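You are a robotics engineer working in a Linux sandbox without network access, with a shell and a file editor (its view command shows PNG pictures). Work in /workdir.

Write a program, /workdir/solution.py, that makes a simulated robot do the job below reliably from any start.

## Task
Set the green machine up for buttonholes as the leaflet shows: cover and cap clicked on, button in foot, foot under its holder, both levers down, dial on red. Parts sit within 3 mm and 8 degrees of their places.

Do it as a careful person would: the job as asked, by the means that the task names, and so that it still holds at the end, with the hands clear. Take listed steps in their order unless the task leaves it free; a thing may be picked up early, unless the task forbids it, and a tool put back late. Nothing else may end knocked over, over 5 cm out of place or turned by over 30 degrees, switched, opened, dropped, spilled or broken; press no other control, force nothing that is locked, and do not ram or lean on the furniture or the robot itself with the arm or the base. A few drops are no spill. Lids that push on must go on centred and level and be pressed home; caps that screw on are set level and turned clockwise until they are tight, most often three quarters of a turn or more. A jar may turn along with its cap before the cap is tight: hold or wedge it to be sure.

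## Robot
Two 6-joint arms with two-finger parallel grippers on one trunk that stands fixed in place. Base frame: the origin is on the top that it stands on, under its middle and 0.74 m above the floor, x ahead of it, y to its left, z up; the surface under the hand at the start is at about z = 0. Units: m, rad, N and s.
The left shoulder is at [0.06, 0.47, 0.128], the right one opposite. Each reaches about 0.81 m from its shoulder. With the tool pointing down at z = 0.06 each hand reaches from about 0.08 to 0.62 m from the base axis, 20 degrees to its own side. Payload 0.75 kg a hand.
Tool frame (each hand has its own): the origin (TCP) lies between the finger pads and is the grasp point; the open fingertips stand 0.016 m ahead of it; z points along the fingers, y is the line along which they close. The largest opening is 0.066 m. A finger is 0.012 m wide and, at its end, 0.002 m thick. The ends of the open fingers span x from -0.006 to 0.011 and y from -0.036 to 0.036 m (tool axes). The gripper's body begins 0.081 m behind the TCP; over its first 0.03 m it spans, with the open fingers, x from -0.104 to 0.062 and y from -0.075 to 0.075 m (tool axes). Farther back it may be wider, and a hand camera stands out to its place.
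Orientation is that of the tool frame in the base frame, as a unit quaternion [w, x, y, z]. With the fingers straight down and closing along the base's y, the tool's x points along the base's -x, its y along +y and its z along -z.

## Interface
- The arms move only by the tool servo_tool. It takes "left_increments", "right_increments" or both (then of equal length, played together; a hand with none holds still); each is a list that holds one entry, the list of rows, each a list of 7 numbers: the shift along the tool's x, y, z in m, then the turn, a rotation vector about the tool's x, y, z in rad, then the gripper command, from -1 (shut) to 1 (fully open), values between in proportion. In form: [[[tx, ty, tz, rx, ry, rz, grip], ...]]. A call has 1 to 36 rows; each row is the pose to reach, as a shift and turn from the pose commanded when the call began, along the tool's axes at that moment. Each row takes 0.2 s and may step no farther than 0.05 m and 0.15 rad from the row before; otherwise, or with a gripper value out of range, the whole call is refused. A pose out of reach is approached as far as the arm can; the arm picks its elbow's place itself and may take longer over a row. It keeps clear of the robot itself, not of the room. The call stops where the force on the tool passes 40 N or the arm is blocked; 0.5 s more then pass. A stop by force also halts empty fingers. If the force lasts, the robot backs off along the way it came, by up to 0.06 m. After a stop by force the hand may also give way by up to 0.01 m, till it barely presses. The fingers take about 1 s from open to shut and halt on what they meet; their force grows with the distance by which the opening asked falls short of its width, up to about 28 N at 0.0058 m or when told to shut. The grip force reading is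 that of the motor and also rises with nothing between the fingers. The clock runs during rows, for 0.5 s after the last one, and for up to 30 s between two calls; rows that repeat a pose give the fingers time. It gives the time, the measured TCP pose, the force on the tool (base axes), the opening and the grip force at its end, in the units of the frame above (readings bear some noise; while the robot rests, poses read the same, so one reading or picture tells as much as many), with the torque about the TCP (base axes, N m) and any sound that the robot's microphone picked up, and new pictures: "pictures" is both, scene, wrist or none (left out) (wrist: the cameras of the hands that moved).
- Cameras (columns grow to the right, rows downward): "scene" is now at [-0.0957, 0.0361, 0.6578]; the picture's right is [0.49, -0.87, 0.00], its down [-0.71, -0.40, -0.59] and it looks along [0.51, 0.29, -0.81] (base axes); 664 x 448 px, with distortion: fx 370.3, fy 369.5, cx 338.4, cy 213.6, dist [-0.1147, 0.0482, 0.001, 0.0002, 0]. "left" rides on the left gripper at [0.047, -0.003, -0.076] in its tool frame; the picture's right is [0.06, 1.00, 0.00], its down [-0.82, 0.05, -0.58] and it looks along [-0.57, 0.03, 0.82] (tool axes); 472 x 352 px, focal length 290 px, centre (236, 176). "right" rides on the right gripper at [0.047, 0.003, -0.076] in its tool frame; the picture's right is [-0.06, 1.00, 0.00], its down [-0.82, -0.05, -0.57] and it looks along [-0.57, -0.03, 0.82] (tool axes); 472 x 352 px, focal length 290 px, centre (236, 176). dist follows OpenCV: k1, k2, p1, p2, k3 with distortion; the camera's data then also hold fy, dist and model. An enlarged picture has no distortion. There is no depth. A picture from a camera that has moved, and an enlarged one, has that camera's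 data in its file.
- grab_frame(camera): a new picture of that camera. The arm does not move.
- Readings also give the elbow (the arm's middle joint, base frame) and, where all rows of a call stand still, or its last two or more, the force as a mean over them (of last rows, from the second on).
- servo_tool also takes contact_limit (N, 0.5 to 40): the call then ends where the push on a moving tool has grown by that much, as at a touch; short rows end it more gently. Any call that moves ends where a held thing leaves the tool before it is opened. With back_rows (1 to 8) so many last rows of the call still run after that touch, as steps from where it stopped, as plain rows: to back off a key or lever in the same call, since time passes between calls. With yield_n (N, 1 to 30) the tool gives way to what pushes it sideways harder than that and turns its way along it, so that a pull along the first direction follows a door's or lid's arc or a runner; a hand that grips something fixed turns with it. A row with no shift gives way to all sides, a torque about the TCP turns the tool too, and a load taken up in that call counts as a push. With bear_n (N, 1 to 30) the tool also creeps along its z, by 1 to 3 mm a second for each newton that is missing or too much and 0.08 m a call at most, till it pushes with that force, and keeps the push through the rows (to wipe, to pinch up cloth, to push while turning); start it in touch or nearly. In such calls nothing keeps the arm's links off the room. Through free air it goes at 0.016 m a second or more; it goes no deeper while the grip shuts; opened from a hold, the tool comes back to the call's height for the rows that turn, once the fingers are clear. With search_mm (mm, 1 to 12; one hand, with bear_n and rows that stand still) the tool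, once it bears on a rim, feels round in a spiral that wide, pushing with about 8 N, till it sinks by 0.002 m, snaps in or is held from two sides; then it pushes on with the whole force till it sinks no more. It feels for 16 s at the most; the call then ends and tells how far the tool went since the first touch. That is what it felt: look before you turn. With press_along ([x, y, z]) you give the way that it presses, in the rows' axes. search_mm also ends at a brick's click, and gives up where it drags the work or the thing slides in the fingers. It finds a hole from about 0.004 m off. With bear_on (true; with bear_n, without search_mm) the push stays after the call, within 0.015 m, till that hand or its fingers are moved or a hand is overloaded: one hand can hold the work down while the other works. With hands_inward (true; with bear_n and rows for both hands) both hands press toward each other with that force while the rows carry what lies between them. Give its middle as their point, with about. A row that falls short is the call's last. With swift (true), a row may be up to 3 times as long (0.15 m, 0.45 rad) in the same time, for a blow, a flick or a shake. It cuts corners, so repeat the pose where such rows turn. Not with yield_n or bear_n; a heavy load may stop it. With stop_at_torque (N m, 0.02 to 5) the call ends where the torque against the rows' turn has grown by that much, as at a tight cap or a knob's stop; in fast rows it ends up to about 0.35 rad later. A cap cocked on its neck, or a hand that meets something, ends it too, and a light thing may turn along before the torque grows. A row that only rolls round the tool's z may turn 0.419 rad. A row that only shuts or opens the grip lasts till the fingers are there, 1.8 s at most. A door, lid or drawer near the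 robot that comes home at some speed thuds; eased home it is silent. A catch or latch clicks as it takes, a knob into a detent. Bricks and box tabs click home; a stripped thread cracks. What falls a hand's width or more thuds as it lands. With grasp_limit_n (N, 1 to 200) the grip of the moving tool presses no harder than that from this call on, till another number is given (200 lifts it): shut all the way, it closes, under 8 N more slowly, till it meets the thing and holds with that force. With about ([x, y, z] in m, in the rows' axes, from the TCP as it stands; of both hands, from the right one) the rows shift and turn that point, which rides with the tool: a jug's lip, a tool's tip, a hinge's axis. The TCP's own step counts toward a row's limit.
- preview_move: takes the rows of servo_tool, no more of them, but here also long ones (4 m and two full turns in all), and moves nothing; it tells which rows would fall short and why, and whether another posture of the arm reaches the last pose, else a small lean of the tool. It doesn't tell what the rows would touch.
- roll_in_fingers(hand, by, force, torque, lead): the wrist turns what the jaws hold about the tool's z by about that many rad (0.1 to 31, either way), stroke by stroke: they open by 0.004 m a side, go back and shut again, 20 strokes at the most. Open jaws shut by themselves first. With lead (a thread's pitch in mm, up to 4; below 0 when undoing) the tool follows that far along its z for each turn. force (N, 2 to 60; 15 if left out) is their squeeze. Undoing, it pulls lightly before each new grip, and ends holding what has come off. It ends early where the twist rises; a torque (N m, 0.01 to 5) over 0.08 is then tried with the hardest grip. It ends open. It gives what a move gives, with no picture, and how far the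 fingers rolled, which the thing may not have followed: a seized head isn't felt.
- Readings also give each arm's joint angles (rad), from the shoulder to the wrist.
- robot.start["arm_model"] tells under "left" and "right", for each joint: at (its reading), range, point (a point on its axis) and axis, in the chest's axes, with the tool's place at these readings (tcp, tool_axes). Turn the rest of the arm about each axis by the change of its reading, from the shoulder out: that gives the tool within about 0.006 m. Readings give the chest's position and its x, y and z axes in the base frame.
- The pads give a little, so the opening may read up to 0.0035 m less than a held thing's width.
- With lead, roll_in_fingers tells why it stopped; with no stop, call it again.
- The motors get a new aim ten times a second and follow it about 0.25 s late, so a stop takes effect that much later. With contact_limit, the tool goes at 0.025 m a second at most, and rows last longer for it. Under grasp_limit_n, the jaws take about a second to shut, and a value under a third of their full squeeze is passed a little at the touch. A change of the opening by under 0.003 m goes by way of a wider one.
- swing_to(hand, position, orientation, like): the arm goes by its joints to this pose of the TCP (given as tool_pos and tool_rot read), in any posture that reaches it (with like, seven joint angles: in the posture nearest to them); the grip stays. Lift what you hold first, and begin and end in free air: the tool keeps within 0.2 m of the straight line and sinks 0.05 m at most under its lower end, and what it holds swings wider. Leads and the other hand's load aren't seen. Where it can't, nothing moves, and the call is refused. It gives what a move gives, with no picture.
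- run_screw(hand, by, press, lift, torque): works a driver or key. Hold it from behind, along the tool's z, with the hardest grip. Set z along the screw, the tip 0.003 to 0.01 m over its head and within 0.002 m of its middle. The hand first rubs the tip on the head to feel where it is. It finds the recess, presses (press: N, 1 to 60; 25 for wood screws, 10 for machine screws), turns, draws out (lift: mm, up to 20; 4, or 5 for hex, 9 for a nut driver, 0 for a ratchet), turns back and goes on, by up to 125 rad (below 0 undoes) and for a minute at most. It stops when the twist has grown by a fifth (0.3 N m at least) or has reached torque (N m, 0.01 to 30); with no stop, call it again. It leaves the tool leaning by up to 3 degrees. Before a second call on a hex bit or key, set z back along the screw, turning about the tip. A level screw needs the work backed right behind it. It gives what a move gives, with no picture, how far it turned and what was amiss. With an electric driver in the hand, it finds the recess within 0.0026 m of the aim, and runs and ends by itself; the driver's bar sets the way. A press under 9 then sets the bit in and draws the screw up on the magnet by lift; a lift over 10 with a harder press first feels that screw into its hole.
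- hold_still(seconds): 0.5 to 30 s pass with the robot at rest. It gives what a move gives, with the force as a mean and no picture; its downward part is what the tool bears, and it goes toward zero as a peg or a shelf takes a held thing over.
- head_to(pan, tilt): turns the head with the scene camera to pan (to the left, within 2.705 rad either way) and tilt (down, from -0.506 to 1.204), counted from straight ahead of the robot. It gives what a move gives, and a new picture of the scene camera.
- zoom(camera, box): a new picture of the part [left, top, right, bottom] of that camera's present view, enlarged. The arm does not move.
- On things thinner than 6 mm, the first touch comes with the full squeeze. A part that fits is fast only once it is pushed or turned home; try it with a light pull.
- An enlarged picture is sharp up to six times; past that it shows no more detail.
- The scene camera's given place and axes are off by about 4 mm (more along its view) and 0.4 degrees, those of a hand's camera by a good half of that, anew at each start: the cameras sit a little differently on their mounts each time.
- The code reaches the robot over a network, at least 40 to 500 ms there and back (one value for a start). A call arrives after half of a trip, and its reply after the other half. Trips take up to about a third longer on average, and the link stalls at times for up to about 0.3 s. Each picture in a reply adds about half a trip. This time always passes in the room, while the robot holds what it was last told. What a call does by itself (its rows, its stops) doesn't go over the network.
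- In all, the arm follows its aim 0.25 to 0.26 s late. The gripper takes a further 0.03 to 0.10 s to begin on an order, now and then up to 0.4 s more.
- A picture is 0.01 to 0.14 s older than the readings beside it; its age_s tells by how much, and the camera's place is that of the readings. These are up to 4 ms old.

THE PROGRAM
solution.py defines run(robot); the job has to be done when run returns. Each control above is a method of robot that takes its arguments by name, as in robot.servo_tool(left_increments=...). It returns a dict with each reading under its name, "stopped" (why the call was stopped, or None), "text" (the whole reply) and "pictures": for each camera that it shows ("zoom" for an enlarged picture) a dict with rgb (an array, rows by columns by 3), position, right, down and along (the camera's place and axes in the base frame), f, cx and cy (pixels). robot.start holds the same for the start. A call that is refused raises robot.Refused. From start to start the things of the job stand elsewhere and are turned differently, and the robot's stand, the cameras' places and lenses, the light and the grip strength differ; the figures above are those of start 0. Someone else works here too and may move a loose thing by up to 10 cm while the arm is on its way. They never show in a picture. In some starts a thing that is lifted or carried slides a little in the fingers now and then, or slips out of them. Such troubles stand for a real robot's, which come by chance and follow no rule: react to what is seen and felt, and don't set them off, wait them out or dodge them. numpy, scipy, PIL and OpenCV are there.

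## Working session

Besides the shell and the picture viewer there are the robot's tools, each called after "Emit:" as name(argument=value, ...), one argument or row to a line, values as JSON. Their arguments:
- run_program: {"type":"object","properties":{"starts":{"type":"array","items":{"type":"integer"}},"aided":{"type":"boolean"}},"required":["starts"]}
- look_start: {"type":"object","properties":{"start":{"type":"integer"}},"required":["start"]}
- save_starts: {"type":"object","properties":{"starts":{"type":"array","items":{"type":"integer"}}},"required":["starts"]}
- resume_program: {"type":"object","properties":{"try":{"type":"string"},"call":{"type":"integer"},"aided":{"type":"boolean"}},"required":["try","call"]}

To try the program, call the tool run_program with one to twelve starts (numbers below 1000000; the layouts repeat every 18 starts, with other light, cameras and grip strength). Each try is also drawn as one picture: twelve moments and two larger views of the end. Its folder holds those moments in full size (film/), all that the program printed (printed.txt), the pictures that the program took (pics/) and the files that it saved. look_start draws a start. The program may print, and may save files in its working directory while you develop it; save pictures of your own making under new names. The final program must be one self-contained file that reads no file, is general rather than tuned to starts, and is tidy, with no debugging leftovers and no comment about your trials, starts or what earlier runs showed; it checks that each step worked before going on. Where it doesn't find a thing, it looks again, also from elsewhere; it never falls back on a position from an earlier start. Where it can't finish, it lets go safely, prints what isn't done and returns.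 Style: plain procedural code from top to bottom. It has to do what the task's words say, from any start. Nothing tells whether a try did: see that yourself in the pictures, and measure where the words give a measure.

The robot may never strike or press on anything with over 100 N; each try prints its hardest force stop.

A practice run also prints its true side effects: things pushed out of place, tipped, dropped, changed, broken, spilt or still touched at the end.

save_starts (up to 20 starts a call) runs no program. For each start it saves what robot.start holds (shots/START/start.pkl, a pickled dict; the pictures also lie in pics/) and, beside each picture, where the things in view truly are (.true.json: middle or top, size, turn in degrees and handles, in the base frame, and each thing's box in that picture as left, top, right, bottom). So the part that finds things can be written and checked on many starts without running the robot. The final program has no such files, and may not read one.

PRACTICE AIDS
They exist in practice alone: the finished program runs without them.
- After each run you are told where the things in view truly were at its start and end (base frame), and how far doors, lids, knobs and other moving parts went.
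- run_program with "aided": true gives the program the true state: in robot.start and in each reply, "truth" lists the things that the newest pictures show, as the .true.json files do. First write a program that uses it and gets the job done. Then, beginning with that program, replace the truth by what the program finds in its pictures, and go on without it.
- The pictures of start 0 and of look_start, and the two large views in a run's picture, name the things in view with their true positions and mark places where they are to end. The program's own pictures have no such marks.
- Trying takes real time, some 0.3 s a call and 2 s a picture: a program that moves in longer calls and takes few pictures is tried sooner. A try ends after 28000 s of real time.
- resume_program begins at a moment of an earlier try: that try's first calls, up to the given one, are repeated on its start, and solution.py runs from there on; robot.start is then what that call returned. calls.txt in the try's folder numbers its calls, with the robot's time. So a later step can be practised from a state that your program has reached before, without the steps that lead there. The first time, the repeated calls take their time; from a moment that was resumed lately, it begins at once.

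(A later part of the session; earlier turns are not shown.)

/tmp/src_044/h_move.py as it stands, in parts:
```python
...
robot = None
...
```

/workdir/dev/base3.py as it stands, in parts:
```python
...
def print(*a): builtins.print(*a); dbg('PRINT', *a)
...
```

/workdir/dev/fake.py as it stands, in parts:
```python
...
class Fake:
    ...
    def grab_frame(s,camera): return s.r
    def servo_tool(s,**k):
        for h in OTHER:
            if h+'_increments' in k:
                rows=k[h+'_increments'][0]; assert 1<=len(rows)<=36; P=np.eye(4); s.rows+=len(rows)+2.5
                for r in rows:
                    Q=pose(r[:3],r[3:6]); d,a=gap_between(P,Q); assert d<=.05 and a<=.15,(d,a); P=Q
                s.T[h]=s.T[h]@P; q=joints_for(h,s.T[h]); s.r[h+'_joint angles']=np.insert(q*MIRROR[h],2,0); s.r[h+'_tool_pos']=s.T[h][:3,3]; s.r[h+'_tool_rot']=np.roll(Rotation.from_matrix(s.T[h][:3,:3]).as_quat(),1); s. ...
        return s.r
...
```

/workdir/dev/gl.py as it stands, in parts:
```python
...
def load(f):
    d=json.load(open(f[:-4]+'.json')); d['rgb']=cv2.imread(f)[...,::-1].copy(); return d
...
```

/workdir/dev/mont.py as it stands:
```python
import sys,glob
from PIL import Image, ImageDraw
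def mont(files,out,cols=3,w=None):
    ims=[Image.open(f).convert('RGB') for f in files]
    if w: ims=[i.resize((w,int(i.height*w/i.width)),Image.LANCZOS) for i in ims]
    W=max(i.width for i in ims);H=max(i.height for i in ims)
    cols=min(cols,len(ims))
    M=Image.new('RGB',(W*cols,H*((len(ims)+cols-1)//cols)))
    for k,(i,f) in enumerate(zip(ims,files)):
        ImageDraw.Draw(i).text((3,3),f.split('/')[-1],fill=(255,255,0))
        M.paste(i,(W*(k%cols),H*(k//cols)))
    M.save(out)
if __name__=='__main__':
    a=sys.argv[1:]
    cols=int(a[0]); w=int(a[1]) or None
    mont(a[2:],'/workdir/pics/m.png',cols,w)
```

Emit:
run_program(
  starts=[68,50,32,53],
  aided=true,
)

```text
start 68: the program ran to its end; ended at 130 s after 44 calls; force stops 0; side effects: gm cap is still touched; picture: runs/045_start68/film.png
truly, at the start (base frame, m): black bobbin basket middle [0.229, 0.181, 0.007], turned 141.0 degrees; plastic bobbin middle [0.062, 0.262, 0.006], turned 52.0 degrees; yellow buttonhole cam middle [0.22, 0.333, 0.008], turned -65.0 degrees; long spool spindle middle [0.289, 0.226, 0.045], turned 24.0 degrees; red felt washer middle [0.414, 0.344, 0.016], turned -89.0 degrees; silk reel middle [0.251, 0.454, 0.027], turned 180.0 degrees; grey sliding foot middle [0.366, 0.161, 0.005], turned 90.0 degrees; coat button middle [0.415, 0.282, 0.017], turned -89.0 degrees; smoked well cover middle [0.121, 0.101, 0.006], turned 78.0 degrees; reel cap middle [0.033, 0.349, 0.008], turned -40.0 degrees; green pattern dial middle [0.285, -0.162, 0.156], turned to -60.0 degrees (shut -60.0, open 60.0); red trip lever middle [0.383, 0.057, 0.132], slid to 0.0 (shut 0.0, open 0.036); spare machine foot holder middle [0.353, 0.032, 0.114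], slid to 0.0 (shut 0.0, open 0.009); small parts rest middle [0.414, 0.344, 0.01], turned -89.0 degrees; buttonhole leaflet middle [0.556, 0.297, 0.133], turned -89.0 degrees; cream lifter lever middle [0.326, -0.038, 0.153], turned to 0.0 degrees (shut 0.0, open 55.0)
truly, at the end (base frame, m): black bobbin basket middle [0.229, 0.181, 0.007], turned 141.0 degrees; yellow buttonhole cam middle [0.22, 0.333, 0.008], turned -65.0 degrees; long spool spindle middle [0.289, 0.226, 0.045], turned 24.0 degrees; red felt washer middle [0.414, 0.344, 0.016], turned -89.0 degrees; silk reel middle [0.251, 0.454, 0.027], turned 180.0 degrees; grey sliding foot middle [0.366, 0.161, 0.005], turned 90.0 degrees; coat button middle [0.415, 0.282, 0.017], turned -89.0 degrees; smoked well cover middle [0.121, 0.101, 0.006], turned 78.0 degrees; reel cap middle [0.032, 0.348, 0.037], turned -41.0 degrees; green pattern dial middle [0.285, -0.162, 0.156], turned to -60.0 degrees (shut -60.0, open 60.0); small parts rest middle [0.414, 0.344, 0.01], turned -89.0 degrees; spare machine foot holder middle [0.353, 0.032, 0.114], slid to 0.0 (shut 0.0, open 0.009)
truly, parts that move: green pattern dial turns from -60 (shut) to 60 (open) degrees: -60 at the start, -60 to -60 on the way, -60 at the end; red trip lever slides from 0 (shut) to 36 (open) mm: 0 at the start, 0 to 0 on the way, 0 at the end; spare machine foot holder slides from 0 (shut) to 9 (open) mm: 0 at the start, 0 to 0 on the way, 0 at the end; cream lifter lever turns from 0 (shut) to 55 (open) degrees: 0 at the start, 0 to 0 on the way, 0 at the end
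took cap 0 [-1.5  0.6]

start 50: the program ran to its end; ended at 114 s after 44 calls; force stops 0; side effects: gm cap is still touched; picture: runs/045_start50/film.png
truly, at the start (base frame, m): black bobbin basket middle [0.229, 0.181, 0.007], turned 141.0 degrees; plastic bobbin middle [0.062, 0.262, 0.006], turned 52.0 degrees; yellow buttonhole cam middle [0.22, 0.333, 0.008], turned -65.0 degrees; long spool spindle middle [0.289, 0.226, 0.045], turned 24.0 degrees; red felt washer middle [0.414, 0.344, 0.016], turned -89.0 degrees; silk reel middle [0.251, 0.454, 0.027], turned 180.0 degrees; grey sliding foot middle [0.366, 0.161, 0.005], turned 90.0 degrees; coat button middle [0.415, 0.282, 0.017], turned -89.0 degrees; smoked well cover middle [0.121, 0.101, 0.006], turned 78.0 degrees; reel cap middle [0.033, 0.349, 0.008], turned -40.0 degrees; green pattern dial middle [0.285, -0.162, 0.156], turned to -60.0 degrees (shut -60.0, open 60.0); red trip lever middle [0.383, 0.057, 0.132], slid to 0.0 (shut 0.0, open 0.036); small parts rest middle [0.414, 0.344, 0.01], turned -89.0 degrees; buttonhole leaflet middle [0.556, 0.297, 0.133], turned -89.0 degrees; spare machine foot holder middle [0.353, 0.032, 0.114], slid to 0.0 (shut 0.0, open 0.009); cream lifter lever middle [0.326, -0.038, 0.153], turned to 0.0 degrees (shut 0.0, open 55.0)
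truly, at the end (base frame, m): black bobbin basket middle [0.229, 0.181, 0.007], turned 141.0 degrees; yellow buttonhole cam middle [0.22, 0.333, 0.008], turned -65.0 degrees; long spool spindle middle [0.289, 0.226, 0.045], turned 24.0 degrees; red felt washer middle [0.414, 0.344, 0.016], turned -89.0 degrees; silk reel middle [0.251, 0.454, 0.027], turned 180.0 degrees; grey sliding foot middle [0.366, 0.161, 0.005], turned 90.0 degrees; coat button middle [0.415, 0.282, 0.017], turned -89.0 degrees; smoked well cover middle [0.121, 0.101, 0.006], turned 78.0 degrees; reel cap middle [0.033, 0.348, 0.037], turned -41.0 degrees; green pattern dial middle [0.285, -0.162, 0.156], turned to -60.0 degrees (shut -60.0, open 60.0); small parts rest middle [0.414, 0.344, 0.01], turned -89.0 degrees; spare machine foot holder middle [0.353, 0.032, 0.114], slid to 0.0 (shut 0.0, open 0.009)
truly, parts that move: green pattern dial turns from -60 (shut) to 60 (open) degrees: -60 at the start, -60 to -60 on the way, -60 at the end; red trip lever slides from 0 (shut) to 36 (open) mm: 0 at the start, 0 to 0 on the way, 0 at the end; spare machine foot holder slides from 0 (shut) to 9 (open) mm: 0 at the start, 0 to 0 on the way, 0 at the end; cream lifter lever turns from 0 (shut) to 55 (open) degrees: 0 at the start, 0 to 0 on the way, 0 at the end
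took cap 0 [-2.1  0.7]

start 32: the program ran to its end; ended at 110 s after 45 calls; force stops 0; side effects: gm cap is still touched; picture: runs/045_start32/film.png
truly, at the start (base frame, m): black bobbin basket middle [0.229, 0.181, 0.007], turned 141.0 degrees; plastic bobbin middle [0.062, 0.262, 0.006], turned 52.0 degrees; yellow buttonhole cam middle [0.22, 0.333, 0.008], turned -65.0 degrees; long spool spindle middle [0.289, 0.226, 0.045], turned 24.0 degrees; red felt washer middle [0.414, 0.344, 0.016], turned -89.0 degrees; silk reel middle [0.251, 0.454, 0.027], turned 180.0 degrees; grey sliding foot middle [0.366, 0.161, 0.005], turned 90.0 degrees; coat button middle [0.415, 0.282, 0.017], turned -89.0 degrees; smoked well cover middle [0.121, 0.101, 0.006], turned 78.0 degrees; reel cap middle [0.033, 0.349, 0.008], turned -40.0 degrees; green pattern dial middle [0.285, -0.162, 0.156], turned to -60.0 degrees (shut -60.0, open 60.0); red trip lever middle [0.383, 0.057, 0.132], slid to 0.0 (shut 0.0, open 0.036); buttonhole leaflet middle [0.556, 0.297, 0.133], turned -89.0 degrees; small parts rest middle [0.414, 0.344, 0.01], turned -89.0 degrees; spare machine foot holder middle [0.353, 0.032, 0.114], slid to 0.0 (shut 0.0, open 0.009); cream lifter lever middle [0.326, -0.038, 0.153], turned to 0.0 degrees (shut 0.0, open 55.0)
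truly, at the end (base frame, m): black bobbin basket middle [0.229, 0.181, 0.007], turned 141.0 degrees; yellow buttonhole cam middle [0.22, 0.333, 0.008], turned -65.0 degrees; long spool spindle middle [0.289, 0.226, 0.045], turned 24.0 degrees; red felt washer middle [0.414, 0.344, 0.016], turned -89.0 degrees; silk reel middle [0.251, 0.454, 0.027], turned 180.0 degrees; grey sliding foot middle [0.366, 0.161, 0.005], turned 90.0 degrees; coat button middle [0.415, 0.282, 0.017], turned -89.0 degrees; smoked well cover middle [0.121, 0.101, 0.006], turned 78.0 degrees; reel cap middle [0.033, 0.349, 0.034], turned -40.0 degrees; green pattern dial middle [0.285, -0.162, 0.156], turned to -60.0 degrees (shut -60.0, open 60.0); small parts rest middle [0.414, 0.344, 0.01], turned -89.0 degrees
truly, parts that move: green pattern dial turns from -60 (shut) to 60 (open) degrees: -60 at the start, -60 to -60 on the way, -60 at the end; red trip lever slides from 0 (shut) to 36 (open) mm: 0 at the start, 0 to 0 on the way, 0 at the end; spare machine foot holder slides from 0 (shut) to 9 (open) mm: 0 at the start, 0 to 0 on the way, 0 at the end; cream lifter lever turns from 0 (shut) to 55 (open) degrees: 0 at the start, 0 to 0 on the way, 0 at the end
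took cap 0 [-2.7  1.1]

start 53: the program ran to its end; ended at 132 s after 46 calls; force stops 0; side effects: gm case is still touched; picture: runs/045_start53/film.png
truly, at the start (base frame, m): black bobbin basket middle [0.07, 0.343, 0.007], turned 19.0 degrees; plastic bobbin middle [0.411, 0.426, 0.006], turned 87.0 degrees; yellow buttonhole cam middle [0.276, 0.394, 0.008], turned -35.0 degrees; long spool spindle middle [0.154, 0.083, 0.045], turned 0.0 degrees; red felt washer middle [0.381, 0.303, 0.016], turned -81.0 degrees; silk reel middle [0.264, 0.268, 0.027], turned -96.0 degrees; grey sliding foot middle [0.342, 0.165, 0.005], turned 77.0 degrees; coat button middle [0.391, 0.242, 0.017], turned -81.0 degrees; smoked well cover middle [0.163, 0.178, 0.006], turned 2.0 degrees; reel cap middle [0.382, 0.475, 0.008], turned -154.0 degrees; green pattern dial middle [0.285, -0.162, 0.156], turned to -60.0 degrees (shut -60.0, open 60.0); small parts rest middle [0.381, 0.303, 0.01], turned -81.0 degrees; red trip lever middle [0.383, 0.057, 0.132], slid to 0.0 (shut 0.0, open 0.036); buttonhole leaflet middle [0.577, 0.308, 0.133], turned -91.0 degrees; spare machine foot holder middle [0.353, 0.032, 0.114], slid to 0.0 (shut 0.0, open 0.009)
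truly, at the end (base frame, m): black bobbin basket middle [0.07, 0.343, 0.038], turned 19.0 degrees; plastic bobbin middle [0.411, 0.426, 0.006], turned 87.0 degrees; yellow buttonhole cam middle [0.276, 0.394, 0.008], turned -35.0 degrees; long spool spindle middle [0.154, 0.083, 0.045], turned 0.0 degrees; red felt washer middle [0.381, 0.303, 0.016], turned -81.0 degrees; silk reel middle [0.264, 0.268, 0.027], turned -96.0 degrees; grey sliding foot middle [0.342, 0.165, 0.005], turned 77.0 degrees; coat button middle [0.391, 0.242, 0.017], turned -81.0 degrees; smoked well cover middle [0.163, 0.178, 0.006], turned 2.0 degrees; reel cap middle [0.382, 0.475, 0.008], turned -154.0 degrees; small parts rest middle [0.381, 0.303, 0.01], turned -81.0 degrees; green pattern dial middle [0.285, -0.162, 0.156], turned to -60.0 degrees (shut -60.0, open 60.0); spare machine foot holder middle [0.353, 0.032, 0.114], slid to 0.0 (shut 0.0, open 0.009); red trip lever middle [0.383, 0.057, 0.132], slid to 0.0 (shut 0.0, open 0.036)
truly, parts that move: green pattern dial turns from -60 (shut) to 60 (open) degrees: -60 at the start, -60 to -60 on the way, -60 at the end; red trip lever slides from 0 (shut) to 36 (open) mm: 0 at the start, 0 to 0 on the way, 0 at the end; spare machine foot holder slides from 0 (shut) to 9 (open) mm: 0 at the start, 0 to 0 on the way, 0 at the end; cream lifter lever turns from 0 (shut) to 55 (open) degrees: 0 at the start, 0 to 0 on the way, 0 at the end
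took basket 0 [-2.6  2.3]
```

```bash
cd /workdir; for s in 68 50 32 53; do echo "--- $s"; sed -n '/^== /,$p' runs/045_start$s/detail.txt | cut -c1-230; done
```

```text
--- 68
== cap call 20
  #4 sight cap 0.71 tool [-1.7 -0.  -0.9] 0.2 at [ 36.  346.9   0. ] 0 truth [ 35.3 345.5] z0 yaw50 tilt0
  #5 sight cap 0.70 tool [ 0.1  0.1 -0.2] 0.1 at [ 35.7 346.8   0. ] 0 truth [ 35.3 345.5] z0 yaw50 tilt0
  pick ('left', 260, -44, (0, 0, 7.5), 16.2) want [0.3 1.8 9.2] q [-1.75, 0.16, 2.32, 0.02, 1.45, 0.0] off [ -1.9   6.6  -6.1 -21.1 -19.3  -6.3  -1.4   1.1]
   #6 tip-part [-1.4 -7.2 19.3] lean -44.1 gap 29.0 lag [  3.7 -10.6  -7.6  12.6   4.8  -8.6] f None truth [ 35.3 345.5] z0 yaw50 tilt0
   #7 tip-part [ 0.1 -0.5 12.5] lean -43.6 gap 29.0 lag [  4.1   6.3 -12.1  13.2   0.7 -10. ] f None truth [ 35.3 345.5] z0 yaw50 tilt0
   #8 tip-part [-0.2 -0.3 11.6] lean -43.5 gap 29.0 lag [  3.4   7.4 -10.1  13.1   4.  -10.3] f None truth [ 35.3 345.5] z0 yaw50 tilt0
   #9 tip-part [-1.1 -5.1 13.8] lean -43.7 gap 29.0 lag [  2.7  -7.7   2.   11.1  -5.3 -12. ] f None truth [ 35.3 345.5] z0 yaw50 tilt0
   #10 tip-part [-0.3 -1.2 12.7] lean -44.0 gap 29.0 lag [  4.3   7.6  -9.7  10.6   0.  -11.3] f None truth [ 35.3 345.5] z0 yaw50 tilt0
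   #11 tip-part [0.6 2.2 9.8] lean -45.3 gap 29.0 lag [  5.6 -16.1  -6.6  11.   -1.5  -9.6] f None truth [ 35.3 345.5] z0 yaw50 tilt0
   #12 tip-part [2.1 2.1 9.7] lean -45.4 gap 29.0 lag [  4.1  -6.9  -4.8   8.3  -1.1 -10.2] f None truth [ 35.3 345.5] z0 yaw50 tilt0
   #13 tip-part [2.3 2.4 9.5] lean -45.5 gap 14.7 lag [  3.4  -4.4  -4.8   9.1  -0.9 -10.1] f None truth [ 37.3 345.5] z0 yaw50 tilt0
   #14 tip-part [ 1.5 -2.3 14.7] lean -43.2 gap 14.7 lag [ 4.2  7.2 -4.8  9.  -0.7 -8.4] f None truth [ 36.3 340.5] z5 yaw50 tilt2
  #15 feel 0.75 gap 14.7 d [-0.  0. -0.] [-0.  -0.2 -0. ] at [ 35.1 345.8  29.1] yaw-0 tilt1.6 truth [ 34.3 344.5] z29 yaw49 tilt1
  took cap ('left', False) lean -44
PRINT took cap 0 [-1.5  0.6]
--- 50
== cap call 20
  #4 sight cap 0.74 tool [-3.8 -1.  -1.2] 0.6 at [ 31.8 343.7   0. ] 0 truth [ 32.3 343.1] z0 yaw50 tilt0
  #5 sight cap 0.71 tool [-0.   0.1 -0.1] 0.0 at [ 31.6 343.6   0. ] 0 truth [ 32.3 343.1] z0 yaw50 tilt0
  pick ('left', 260, -44, (0, 0, 7.5), 16.2) want [0.3 1.8 9.2] q [-1.75, 0.16, 2.32, 0.02, 1.45, 0.01] off [ -2.7   9.2  -9.8 -19.7 -18.6 -16.5  -5.6  -0.7]
   #6 tip-part [-0.5 -7.2 18.9] lean -44.3 gap 29.1 lag [ 4.  -6.2 -7.8 13.4  3.1 -8.2] f None truth [ 32.3 343.1] z0 yaw50 tilt0
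   #7 tip-part [ 0.5  2.2 12. ] lean -44.2 gap 29.1 lag [10.9 12.6 -7.1 12.7  0.  -3.2] f None truth [ 32.3 343.1] z0 yaw50 tilt0
   #8 tip-part [-1.8 -4.4 13.6] lean -43.5 gap 29.1 lag [  4.6 -10.2   3.3  10.2  -4.3  -3.4] f None truth [ 32.3 343.1] z0 yaw50 tilt0
   #9 tip-part [-0.5 -2.7 15.9] lean -44.4 gap 29.1 lag [ 3.2 -6.8  1.1 10.1 -4.9 -7.4] f None truth [ 32.3 343.1] z0 yaw50 tilt0
   #10 tip-part [-0.3 -1.9 13.1] lean -44.1 gap 29.1 lag [  4.3  -8.7  -8.4  12.1   1.3 -12.9] f None truth [ 32.3 343.1] z0 yaw50 tilt0
   #11 tip-part [0.7 1.7 8.8] lean -45.7 gap 29.1 lag [  7.  -10.1  -6.2  12.   -2.3  -6.6] f None truth [ 32.3 343.1] z0 yaw50 tilt0
   #12 tip-part [2.8 2.1 8.9] lean -46.1 gap 29.1 lag [ 4.3 -3.5 -5.2 10.4  0.6 -5. ] f None truth [ 32.3 343.1] z0 yaw50 tilt0
   #13 tip-part [2.9 2.2 8.9] lean -46.1 gap 14.7 lag [ 4.9 -3.2 -4.9 10.7  0.8 -6.3] f None truth [ 35.3 343.1] z0 yaw50 tilt0
   #14 tip-part [ 2.9 -2.4 13.2] lean -43.8 gap 14.7 lag [ 5.3 15.6 -4.3 13.8 -2.  -9.2] f None truth [ 35.3 338.1] z4 yaw50 tilt2
  #15 feel 0.79 gap 14.7 d [0.4 0.2 0.4] [-0.1 -0.2 -0. ] at [ 32.1 342.9  29.8] yaw-0 tilt2.2 truth [ 32.3 342.1] z29 yaw49 tilt2
  took cap ('left', False) lean -44
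PRINT took cap 0 [-2.1  0.7]
--- 32
== cap call 20
  #4 sight cap 0.73 tool [-4.7 -0.8 -0.9] 0.7 at [ 33.2 348.7   0. ] 0 truth [ 34.4 348.1] z0 yaw50 tilt0
  #5 sight cap 0.72 tool [ 0.1  0.3 -0.3] 0.1 at [ 32.8 348.5   0. ] 0 truth [ 34.4 348.1] z0 yaw50 tilt0
  pick ('left', 260, -44, (0, 0, 7.5), 16.2) want [0.3 1.8 9.2] q [-1.75, 0.15, 2.33, 0.02, 1.44, 0.0] off [  2.9   6.4  -7.4 -20.5 -14.4 -10.1  -5.2   2.1]
   #6 tip-part [-0.6 -7.3 19.1] lean -44.2 gap 29.0 lag [  3.6 -12.2  -8.3  11.    3.9 -11.2] f None truth [ 34.4 348.1] z0 yaw50 tilt0
   #7 tip-part [ 0.3  1.6 12.5] lean -44.1 gap 29.0 lag [ 9.2  7.4 -9.6 13.1  2.8 -2.8] f None truth [ 34.4 348.1] z0 yaw50 tilt0
   #8 tip-part [-0.9 -3.1 13.3] lean -43.9 gap 29.0 lag [  9.2 -10.4   3.8   9.7  -2.8  -4.2] f None truth [ 34.4 348.1] z0 yaw50 tilt0
   #9 tip-part [-0.8 -3.1 13.4] lean -44.0 gap 29.0 lag [ 9.6 -8.7  2.9  7.9 -9.2 -4. ] f None truth [ 34.4 348.1] z0 yaw50 tilt0
   #10 tip-part [-0.2 -1.9 14.8] lean -44.6 gap 29.0 lag [ 8.9 -6.7  1.9  8.9 -7.1 -7.4] f None truth [ 34.4 348.1] z0 yaw50 tilt0
   #11 tip-part [1.1 3.4 9.9] lean -47.3 gap 29.0 lag [ 7.1 -9.   1.3 11.4 -2.9 -7.4] f None truth [ 34.4 348.1] z0 yaw50 tilt0
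   #12 tip-part [3.2 2.7 9.9] lean -47.4 gap 29.0 lag [ 6.8 -7.2  0.  10.1 -2.3 -4.6] f None truth [ 34.4 348.1] z0 yaw50 tilt0
   #13 tip-part [3.6 2.5 9.9] lean -47.3 gap 14.9 lag [ 5.9 -7.4 -0.3 12.5 -2.4 -6.7] f None truth [ 37.4 348.1] z0 yaw50 tilt0
   #14 tip-part [ 2.6 -2.  14.5] lean -45.1 gap 14.9 lag [ 6.6 12.9 -0.4 11.2 -3.1 -7.2] f None truth [ 36.4 343.1] z4 yaw50 tilt2
    ! 109.2 left hand out of reach, approached as far as the arm can: row 4 (row 4: the arm would meet the robot's body; short by 0.003 m and 0.0 rad)
  #15 feel 0.73 gap 14.9 d [ 0.1  0.1 -0.1] [-0.  -0.2 -0. ] at [ 32.4 347.9  26.2] yaw-0 tilt2.9 truth [ 34.4 348.1] z25 yaw50 tilt3
  took cap ('left', False) lean -45
PRINT took cap 0 [-2.7  1.1]
--- 53
== basket call 20
  #4 sight basket 0.76 tool [ 0.5 -0.6  0. ] 0.1 at [ 67.6 349.1   0. ] 110 truth [ 70.5 350.3] z0 yaw109 tilt0
  #5 sight basket 0.83 tool [-0.  -0.  -0.1] 0.0 at [ 67.7 349.3   0. ] 110 truth [ 70.5 350.3] z0 yaw109 tilt0
  pick ('left', 180, -40, (0, 0, 9), 35) want [-0.6  1.8 10.6] q [-1.36, 0.1, 2.35, -0.07, 1.39, -0.11] off [  6.5 -10.1   4.   -7.9  -4.5  24.    0.    5.2]
   #6 tip-part [ 1.9 -5.9 18.8] lean -39.8 gap 47.9 lag [  5.6 -13.5 -10.1  10.8  -2.5  -6.3] f None truth [ 70.5 350.3] z0 yaw109 tilt0
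   #7 tip-part [ 4.3 -5.1 19.5] lean -39.7 gap 47.9 lag [ -0.8   9.5   6.4   5.7 -10.7   0.3] f None truth [ 70.5 350.3] z0 yaw109 tilt0
   #8 tip-part [ 2.2 -6.4 19.9] lean -39.7 gap 47.9 lag [-0.3  9.   4.7 10.3 -0.1 -3.3] f None truth [ 70.5 350.3] z0 yaw109 tilt0
   #9 tip-part [-1.   2.8 15.3] lean -40.3 gap 47.9 lag [  7.6 -13.5  -9.4   9.    4.5 -10.8] f None truth [ 70.5 350.3] z0 yaw109 tilt0
   #10 tip-part [ 0.6 -2.9 15.1] lean -39.5 gap 47.9 lag [  8.3 -21.9   7.1   6.1   2.7  -5.5] f None truth [ 70.5 350.3] z0 yaw109 tilt0
   #11 tip-part [ 0.3 -1.8 15.9] lean -40.3 gap 47.9 lag [  8.2 -12.7   3.8   9.7  -6.9  -0.1] f None truth [ 70.5 350.3] z0 yaw109 tilt0
   #12 tip-part [-0.7  3.1 10.7] lean -43.0 gap 47.9 lag [  8.1 -15.1   1.7  10.6  -3.4  -2. ] f None truth [ 70.5 350.3] z0 yaw109 tilt0
   #13 tip-part [ 1.3  3.1 10.7] lean -43.0 gap 47.9 lag [ 6.9 -7.7  0.1  8.2 -1.9 -1.5] f None truth [ 70.5 350.3] z0 yaw109 tilt0
   #14 tip-part [ 1.6  2.9 10.7] lean -43.0 gap 33.7 lag [ 7.7 -6.6 -1.1  9.3 -1.4 -1.2] f None truth [ 72.5 351.3] z0 yaw109 tilt0
   #15 tip-part [ 2.7 -1.8 14.5] lean -40.8 gap 33.7 lag [ 7.6 18.1 -1.2  9.4 -5.6 -2.6] f None truth [ 73.5 346.3] z3 yaw109 tilt2
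  #16 feel 0.82 gap 33.7 d [ 0.6 -0.1 -0.1] [-0.  0. -0.] at [ 67.8 348.9  31.6] yaw110 tilt3.0 truth [ 70.5 350.3] z31 yaw109 tilt3
  took basket ('left', True) lean -40
PRINT took basket 0 [-2.6  2.3]
```

```bash
cd /workdir; cat > solution.py <<'E'
import numpy as np
def run(robot):
    s = robot.start
    print({k: s[k] for k in s if k.startswith('left_')}); print(s['text'][:300])
    r = robot.grab_frame(camera='left')
    print([(t['name'], t['centre'], t.get('tilt')) for t in r.get('truth', []) if 'cap' in t['name']] if isinstance(r.get('truth'), list) else r.get('truth', {}).get('reel cap'))
E
```

```text
(no output)
```

Emit:
resume_program(
  try="runs/044_start68",
  call=454,
  aided=true,
)

```text
start 68: the program ran to its end; ended at 1062 s after 1 calls; force stops 0; side effects: none; picture: runs/046_start68/film.png
truly, at the start (base frame, m): black bobbin basket middle [0.229, 0.181, 0.007], turned 141.0 degrees; plastic bobbin middle [0.062, 0.262, 0.006], turned 52.0 degrees; yellow buttonhole cam middle [0.22, 0.333, 0.008], turned -65.0 degrees; long spool spindle middle [0.289, 0.226, 0.045], turned 24.0 degrees; red felt washer middle [0.414, 0.344, 0.016], turned -89.0 degrees; silk reel middle [0.251, 0.454, 0.027], turned 180.0 degrees; grey sliding foot middle [0.366, 0.161, 0.005], turned 90.0 degrees; coat button middle [0.415, 0.282, 0.017], turned -89.0 degrees; smoked well cover middle [0.121, 0.101, 0.006], turned 78.0 degrees; reel cap middle [0.033, 0.349, 0.008], turned -40.0 degrees; green pattern dial middle [0.285, -0.162, 0.156], turned to -60.0 degrees (shut -60.0, open 60.0); red trip lever middle [0.383, 0.057, 0.132], slid to 0.0 (shut 0.0, open 0.036); spare machine foot holder middle [0.353, 0.032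, 0.114], slid to 0.0 (shut 0.0, open 0.009); small parts rest middle [0.414, 0.344, 0.01], turned -89.0 degrees; buttonhole leaflet middle [0.556, 0.297, 0.133], turned -89.0 degrees; cream lifter lever middle [0.326, -0.038, 0.153], turned to 0.0 degrees (shut 0.0, open 55.0)
truly, at the end (base frame, m): yellow buttonhole cam middle [0.349, -0.065, 0.245], turned -90.0 degrees; long spool spindle middle [0.351, -0.159, 0.269], turned -160.0 degrees; red felt washer middle [0.351, -0.158, 0.248], turned 19.0 degrees; silk reel middle [0.351, -0.16, 0.277], turned 30.0 degrees; grey sliding foot middle [0.366, 0.161, 0.005], turned 90.0 degrees; coat button middle [0.415, 0.282, 0.017], turned -89.0 degrees; smoked well cover middle [0.304, 0.031, 0.076], turned -90.0 degrees; reel cap middle [0.033, 0.349, 0.008], turned -39.0 degrees; green pattern dial middle [0.285, -0.162, 0.156], turned to -60.0 degrees (shut -60.0, open 60.0); small parts rest middle [0.414, 0.344, 0.01], turned -89.0 degrees
truly, parts that move: green pattern dial turns from -60 (shut) to 60 (open) degrees: -60 at the start, -60 to -60 on the way, -60 at the end; red trip lever slides from 0 (shut) to 36 (open) mm: 0 at the start, 0 to 0 on the way, 0 at the end; spare machine foot holder slides from 0 (shut) to 9 (open) mm: 0 at the start, 0 to 0 on the way, 0 at the end; cream lifter lever turns from 0 (shut) to 55 (open) degrees: 0 at the start, 0 to 0 on the way, 0 at the end
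{'left_tool_pos': [0.0407, 0.3372, 0.0201], 'left_tool_rot': [-0.243, 0.709, 0.582, 0.316], 'left_ft_force': [0.0, 5.5, 2.0], 'left_torque': [-0.13, 0.1, 0.06], 'left_finger_gap': 0.0295, 'left_grip_force': 0.1, 'left_joint angles': [1.758, 0.204, 0.0, 2.372, -0.03, 1.384, 0.01], 'left_elbow': [0.0378, 0.353, 0.4099]}
t: 1061.3
left_tool_pos: [0.0407, 0.3372, 0.0201]
left_tool_rot: [-0.243, 0.709, 0.582, 0.316]
left_ft_force: [0.0, 5.5, 2.0]
left_torque: [-0.13, 0.1, 0.06]
left_finger_gap: 0.0295
left_grip_force: 0.1
left_joint angles: [1.758, 0.204, 0.0, 2.372, -0.03, 1.384, 0.01]
left_elbow: [0.0378, 0.353, 0.4
[('reel cap', [0.033, 0.349, 0.008], 0)]
```

```bash
cd /workdir; ls runs | tail -3; ls runs/046*/pics | tail -4
```

```text
045_start53
045_start68
046_start68
503_left.json
503_left.png
```

```bash
cd /workdir; ls runs/045_start68/pics | tr '\n' ' '; python - <<'E'
import pickle,cv2,numpy as np
L=[e for e in pickle.load(open('runs/045_start68/log.pkl','rb')) if e['kind']=='pic']
for e in L:
    if e['n'] in (5,10,11,12,13):
        cv2.imwrite(f"/tmp/p{e['n']}.png",cv2.imdecode(e['png'],1)[:,:,::-1]); print(e['n'],e['pic']['position'],np.round(e['arm']['q'],3))
E
cat runs/046_start68/pics/503_left.json; python dev/mont.py 3 520 runs/044_start68/pics/493_left.png runs/046_start68/pics/503_left.png /tmp/p5.png /tmp/p10.png /tmp/p11.png /tmp/p13.png
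```

```text
000_left.json 000_left.png 000_right.json 000_right.png 000_scene.json 000_scene.png 001_scene.json 001_scene.png 002_zoom.json 002_zoom.png 004_zoom.json 004_zoom.png 005_zoom.json 005_zoom.png 006_zoom.json 006_zoom.png 007_zoom.json 007_zoom.png 011_right.json 011_right.png 015_right.json 015_right.png 021_left.json 021_left.png 025_left.json 025_left.png 030_left.json 030_left.png 032_left.json 032_left.png 034_left.json 034_left.png 037_left.json 037_left.png 039_left.json 039_left.png 042_left.json 042_left.png 044_left.json 044_left.png 046_left.json 046_left.png 049_left.json 049_left.png 051_left.json 051_left.png 053_left.json 053_left.png 056_left.json 056_left.png 5 [0.0299 0.3043 0.1237] [-1.748  0.157  2.324  0.019  1.448  0.003]
10 [0.0322 0.3157 0.1115] [-1.747  0.168  2.374  0.018  1.387  0.003]
11 [0.0324 0.3171 0.108 ] [-1.745  0.189  2.377  0.019  1.386  0.005]
12 [0.0336 0.317  0.1078] [-1.743e+00  1.900e-01  2.377e+00  2.500e-02  1.386e+00 -2.000e-03]
13 [0.0336 0.3166 0.1076] [-1.744e+00  1.920e-01  2.377e+00  2.600e-02  1.386e+00 -2.000e-03]
{"position": [0.0313, 0.3156, 0.1058], "right": [0.9842, -0.1646, 0.0662], "down": [-0.1483, -0.968, -0.2023], "along": [0.0975, 0.1892, -0.9771], "f": 289.9, "cx": 236.0, "cy": 176.0, "age_s": 0.089}
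```

View /workdir/pics/m.png

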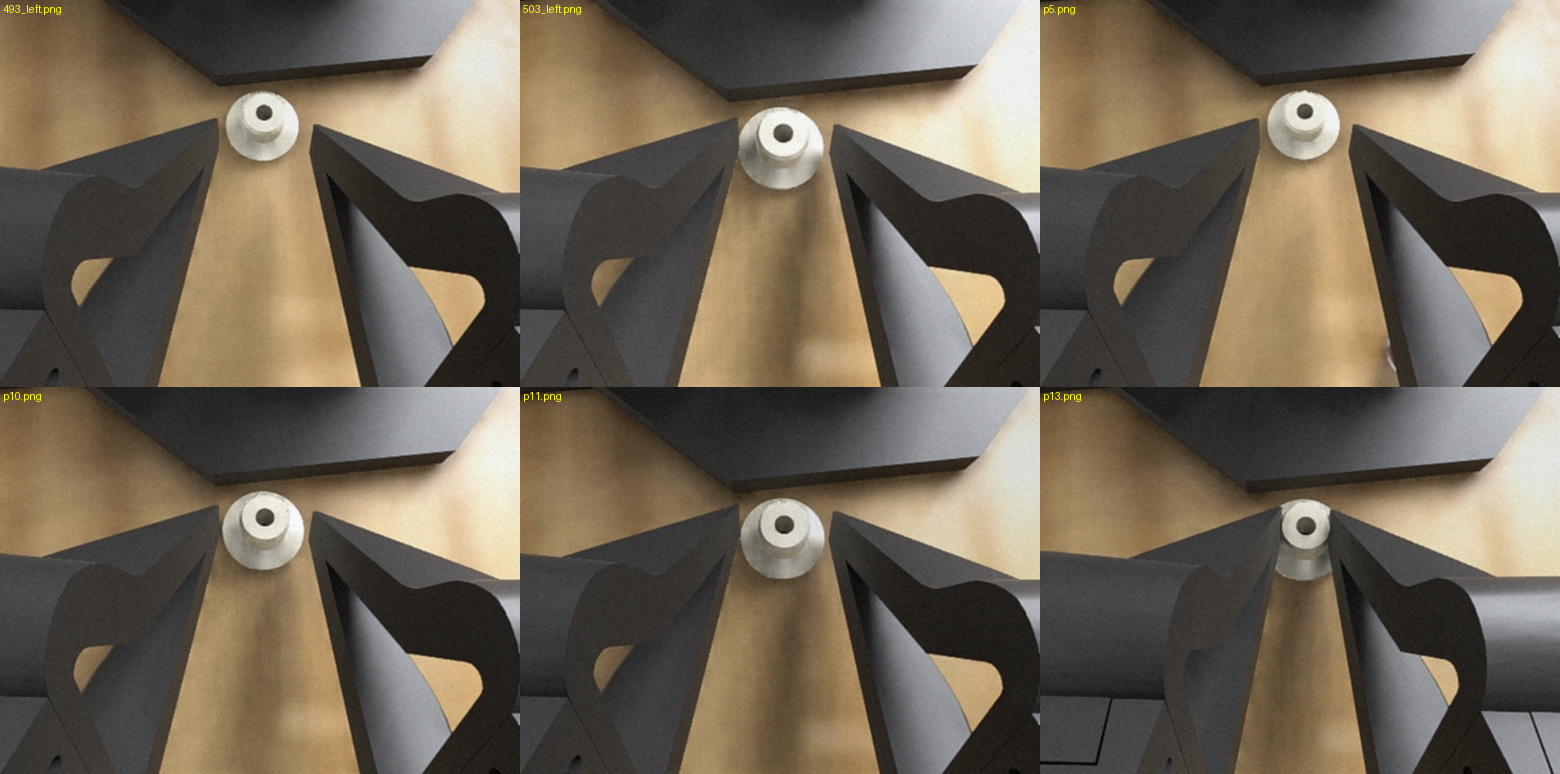

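```bash
cd /workdir; cat > solution.py <<'E'
import numpy as np
def cap(r):
    t = r.get('truth') or []
    t = t if isinstance(t, dict) else {x['name']: x for x in t}
    c = t.get('reel cap', {}); return c.get('centre'), c.get('yaw'), c.get('tilt')
def run(robot):
    for g in (-1, -0.115):
        r = robot.servo_tool(left_increments=[[[0, 0, 0, 0, 0, 0, g]]], pictures='wrist')
        print(r['t'], r['left_finger_gap'], r['left_tool_pos'], r['left_ft_force'], cap(r))
E
```

```text
(no output)
```

Emit:
resume_program(
  try="runs/044_start68",
  call=454,
  aided=true,
)

```text
start 68: the program ran to its end; ended at 1065 s after 2 calls; force stops 0; side effects: none; picture: runs/047_start68/film.png
truly, at the start (base frame, m): black bobbin basket middle [0.229, 0.181, 0.007], turned 141.0 degrees; plastic bobbin middle [0.062, 0.262, 0.006], turned 52.0 degrees; yellow buttonhole cam middle [0.22, 0.333, 0.008], turned -65.0 degrees; long spool spindle middle [0.289, 0.226, 0.045], turned 24.0 degrees; red felt washer middle [0.414, 0.344, 0.016], turned -89.0 degrees; silk reel middle [0.251, 0.454, 0.027], turned 180.0 degrees; grey sliding foot middle [0.366, 0.161, 0.005], turned 90.0 degrees; coat button middle [0.415, 0.282, 0.017], turned -89.0 degrees; smoked well cover middle [0.121, 0.101, 0.006], turned 78.0 degrees; reel cap middle [0.033, 0.349, 0.008], turned -40.0 degrees; green pattern dial middle [0.285, -0.162, 0.156], turned to -60.0 degrees (shut -60.0, open 60.0); red trip lever middle [0.383, 0.057, 0.132], slid to 0.0 (shut 0.0, open 0.036); spare machine foot holder middle [0.353, 0.032, 0.114], slid to 0.0 (shut 0.0, open 0.009); small parts rest middle [0.414, 0.344, 0.01], turned -89.0 degrees; buttonhole leaflet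 middle [0.556, 0.297, 0.133], turned -89.0 degrees; cream lifter lever middle [0.326, -0.038, 0.153], turned to 0.0 degrees (shut 0.0, open 55.0)
truly, at the end (base frame, m): yellow buttonhole cam middle [0.349, -0.065, 0.245], turned -90.0 degrees; long spool spindle middle [0.351, -0.159, 0.269], turned -160.0 degrees; red felt washer middle [0.351, -0.158, 0.248], turned 19.0 degrees; silk reel middle [0.351, -0.16, 0.277], turned 30.0 degrees; grey sliding foot middle [0.366, 0.161, 0.005], turned 90.0 degrees; coat button middle [0.415, 0.282, 0.017], turned -89.0 degrees; smoked well cover middle [0.304, 0.031, 0.076], turned -90.0 degrees; reel cap middle [0.035, 0.367, 0.008], turned 5.0 degrees; green pattern dial middle [0.285, -0.162, 0.156], turned to -60.0 degrees (shut -60.0, open 60.0); small parts rest middle [0.414, 0.344, 0.01], turned -89.0 degrees
truly, parts that move: green pattern dial turns from -60 (shut) to 60 (open) degrees: -60 at the start, -60 to -60 on the way, -60 at the end; red trip lever slides from 0 (shut) to 36 (open) mm: 0 at the start, 0 to 0 on the way, 0 at the end; spare machine foot holder slides from 0 (shut) to 9 (open) mm: 0 at the start, 0 to 0 on the way, 0 at the end; cream lifter lever turns from 0 (shut) to 55 (open) degrees: 0 at the start, 0 to 0 on the way, 0 at the end
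1062.9 0.0 [0.0409, 0.337, 0.0201] [1.1, 3.3, 0.9] ([0.035, 0.367, 0.008], 5.0, 0)
1064.9 0.029 [0.0411, 0.3368, 0.0201] [0.9, 2.2, 1.3] ([0.035, 0.367, 0.008], 5.0, 0)
```

```bash
cd /workdir; python dev/mont.py 2 600 $(ls runs/047*/pics/*_left.png | tail -2)
```

```text
(no output)
```

View /workdir/pics/m.png

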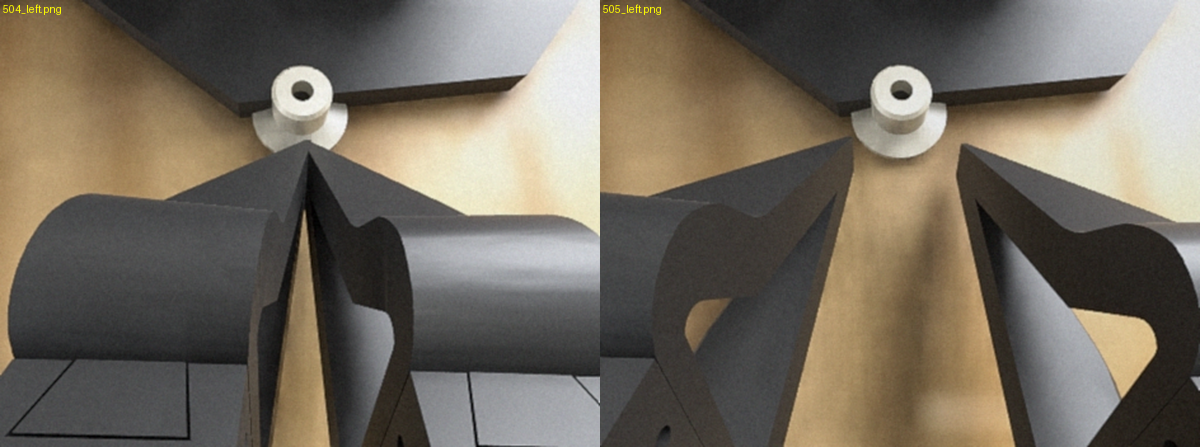

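```bash
cd /workdir; grep -n "head_to" runs/044_start64/calls.txt | tr '\n' ';'; echo; ls runs/044_start64/pics/*.png | sed 's/.*\///' | awk -F_ '$1>=180 && $1<=420' | grep -v zoom | tr '\n' ' '; sed -n 283,431p src/k_hands.py
```

```text
1:1 1.5 s head_to;23:23 94.7 s head_to;76:76 194.7 s head_to;113:113 266.1 s head_to;157:157 344.2 s head_to;199:199 435.3 s head_to;236:236 516.3 s head_to;324:324 722.0 s head_to;360:360 791.9 s head_to;428:428 923.4 s head_to;504:504 1080.8 s head_to;578:578 1225.0 s head_to;632:632 1329.2 s head_to;
185_scene.png 191_left.png 193_left.png 207_left.png 211_left.png 214_left.png 227_left.png 231_scene.png 237_left.png 239_left.png 252_left.png 255_left.png 265_left.png 268_right.png 271_scene.png 277_right.png 279_right.png 281_right.png 292_right.png 295_right.png 298_right.png 306_right.png 316_right.png 323_right.png 336_right.png 338_right.png 346_right.png 348_right.png 352_right.png 356_left.png 359_left.png 361_left.png 365_scene.png 372_right.png 374_right.png 384_right.png 387_right.png 390_right.png 399_right.png 402_scene.png 408_left.png 410_left.png 420_left.png 
def locate(hand, name, doubted=False):
    """Looks where a part that was let go on the machine truly lies, and where it should; None if it does not show.
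    The cover's outline is much like that of its well, so its rib counts most. Glare may take the button's colour away."""
    view, shape, seat = hand_view(hand), SHAPES[name], things[name]
    sight(hand, view, 'machine')
    if name == 'button':
        swivel = freedoms(apply(things['foot'], -34 * MM * X), (0.001, 0.001, 0), (0, 0, 0.07))
        sight(hand, view, 'foot', swivel, starts=80)
        seat[:] = pose(seat_of(name)[:3, 3], Z * yaw_of(seat))
    view['screens'] = [screen for screen in view['screens'] if screen[0] is not shape]
    if name == 'cover':
        rib = shape['edges'][shape['edges'][:, 2] > 0.01]
        shape = {**shape, 'edges': np.vstack([shape['edges'], rib, rib])}
    found = near_seat(view, name, shape, seat, doubted)
    if found is None and name == 'button':
        found = near_seat(view, name, button_model(ANY), seat, doubted)
    return found


def sits(name, seat, found):
    """Whether a part's pose is near enough to its seat."""
    off = inv(seat) @ found
    most_far, most_turn = {'button': (1.3, 180), 'foot': ((1.7, 2.6), 2.5), 'cover': (0.9, 2)}.get(name, (2.8, 7 if name in KEYED else 180))
    return np.hypot(*off[:2, 3] / most_far) < MM and off[2, 3] < 0.004 and off[2, 2] > np.cos(6 * DEG) and abs(yaw_of(off)) <= most_turn * DEG


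def seated(hand, name, doubted=False):
    """Looks whether a part sits as it should. If not, the place where it lies is noted."""
    seat = things[name]
    found = locate(hand, name, doubted)
    if found is None:
        go(hand, backed(tool_pose(hand), 0.03))
        found = locate(hand, name, doubted)
    if found is None:
        raise lose(name)
    if sits(name, seat, found):
        return True
    things[name] = found
    return False


def back_out(hand, seat):
    """Takes the held part off the machine the way it came."""
    name = arms[hand]['load']
    entry, _, away = seat_ways(name)
    glide(hand, shifted(tool_pose(hand), Z * max(entry + 0.003 - off_seat(hand, seat)[2], 0)), 0.03, False)
    if name == 'foot':
        glide(hand, tool_at(hand, seat, away * (0.27, 0.27, 0.5)), 0.03)
        glide(hand, tool_at(hand, seat, away * (0.3, 0.3, 1)), 0.03)
    glide(hand, tool_at(hand, seat, away) if name == 'foot' else shifted(tool_pose(hand), 0.015 * Z))


def take_back(name, even_if_seated=True):
    """Takes a part off the machine again, with the grip that puts it there. Gives the hand.
    The button is only looked at, since the fingers find no hold on it between the foot's jaws."""
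    grip = next(iter(placings(name)), PLACINGS[name][0]) + GRIPS[name]
    hand, heading, lean, point, width = grip
    pick, gap = {'point': np.array(point) * MM, 'width': width * MM, 'grip': grip}, (width + 7) * MM

    def grasp():
        turn = yaw_of(things[name if name in FLAT_SIDED else 'machine'])
        return tip_pose(apply(things[name], pick['point']) / MM, heading + turn / DEG, lean)

    arms[hand]['grip'] = 2 * gap / WIDEST - 1
    for _ in range(3):
        go(hand, backed(grasp(), 0.04))
        found = locate(hand, name, True)
        if found is None:
            raise lose(name)
        things[name] = found
        if name == 'button' or not even_if_seated and sits(name, seat_of(name), found):
            return hand
        if close_on(hand, name, pick, grasp(), gap):
            back_out(hand, seat_of(name))
            feel(hand, hand_view(hand))
            return hand
    raise Trouble('the %s could not be taken off the machine' % name)


def put_on(hand, aside=0):
    """Puts the held part on its place on the machine and looks whether it sits; if not, it is taken up again."""
    name = arms[hand]['load']
    (entry, release, away), on_top = seat_ways(name), seat_of(name)[2, 3] > 0.2
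    for tries_left in (3, 2, 1, 0):
        seat = shifted(seat_for(hand), aside)
        toward = unit(tool_at(hand, seat, 0)[:3, 2] * (1, 1, 0))
        go(hand, tool_at(hand, seat, away - toward * on_top * (0.055 if name == 'cam' else 0.04)))
        look_round(hand, seat)
        if arms[hand]['gap'] > arms[hand]['shut_at'] + 0.0007:
            raise Trouble('the %s has wedged the fingers apart' % name)
        try:
            if name == 'foot':
                # It passes high over the cover's edge, and then low under the holder.
                settle(hand, tool_at(hand, seat, away), 0.002)
                glide(hand, tool_at(hand, seat, away * (0.3, 0.3, 0.9)))
                look_round(hand, seat)
                settle(hand, tool_at(hand, seat, away * (0.27, 0.27, 0.5)), 0.002, height=0.001)
            if name in ('foot', 'button'):
                lay(hand, seat, release, 0.001 if name == 'foot' else 0.0006)
            else:
                insert(hand, seat, entry, release)
        except Trouble:
            if arms[hand]['load']:
                back_out(hand, seat)
            raise
        let_go(hand, SPARE_GAP if on_top else 0.005)
        things[name] = seat
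        if seated(hand, name):
            return hand
        if tries_left:
            print('the %s does not seem to sit right' % name)
            hand = take_back(name, name in CATCHES)
            if not arms[hand]['load']:
                return hand
    raise Trouble('the %s does not sit right' % name)


def shift_foot():
    """Takes up the foot, whose pin the holder has missed, and lays it a little farther to the front or to the back."""
    hand, seat = take_back('foot'), seat_of('foot')
    put_on(hand, -seat[:3, 0] * np.sign(apply(inv(seat), things['foot'][:3, 3])[0] - 0.0005) * 0.001)


def clicked(since):
    """Whether a catch was heard to take since then, and not to come loose again."""
    heard = [sound for sound in sounds[since:] if sound in ('snap', 'click', 'pop')]
    return bool(heard) and heard[-1] != 'pop'


def press_home(hand, name, since):
    """Presses on the middle of a part with the fingertips till its catch takes."""
    top = apply(things[name], Z * CATCHES[name] * MM)
    T = tip_pose(top / MM, heading_of(tool_pose(hand)) / DEG, lean_of(tool_pose(hand)) / DEG)
    for again in (False, True, True):
        if clicked(since) or again and not seated(hand, name, True):
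            break
        set_gap(hand, 0.006)
        glide(hand, shifted(T, 0.014 * Z))
        settle(hand, shifted(T, 0.007 * Z), 0.001)
        for depth in (0.006, 0.013, 0.02, 0.028):
            if not clicked(since):
                glide(hand, shifted(T, -Z * depth), 0.025, False)
        glide(hand, shifted(T, 0.008 * Z), 0.025, False)
        arms[hand]['grip'] = 0.2
        glide(hand, backed(T, 0.04))
    if not clicked(since):
        raise Trouble('the %s did not click' % name)
```

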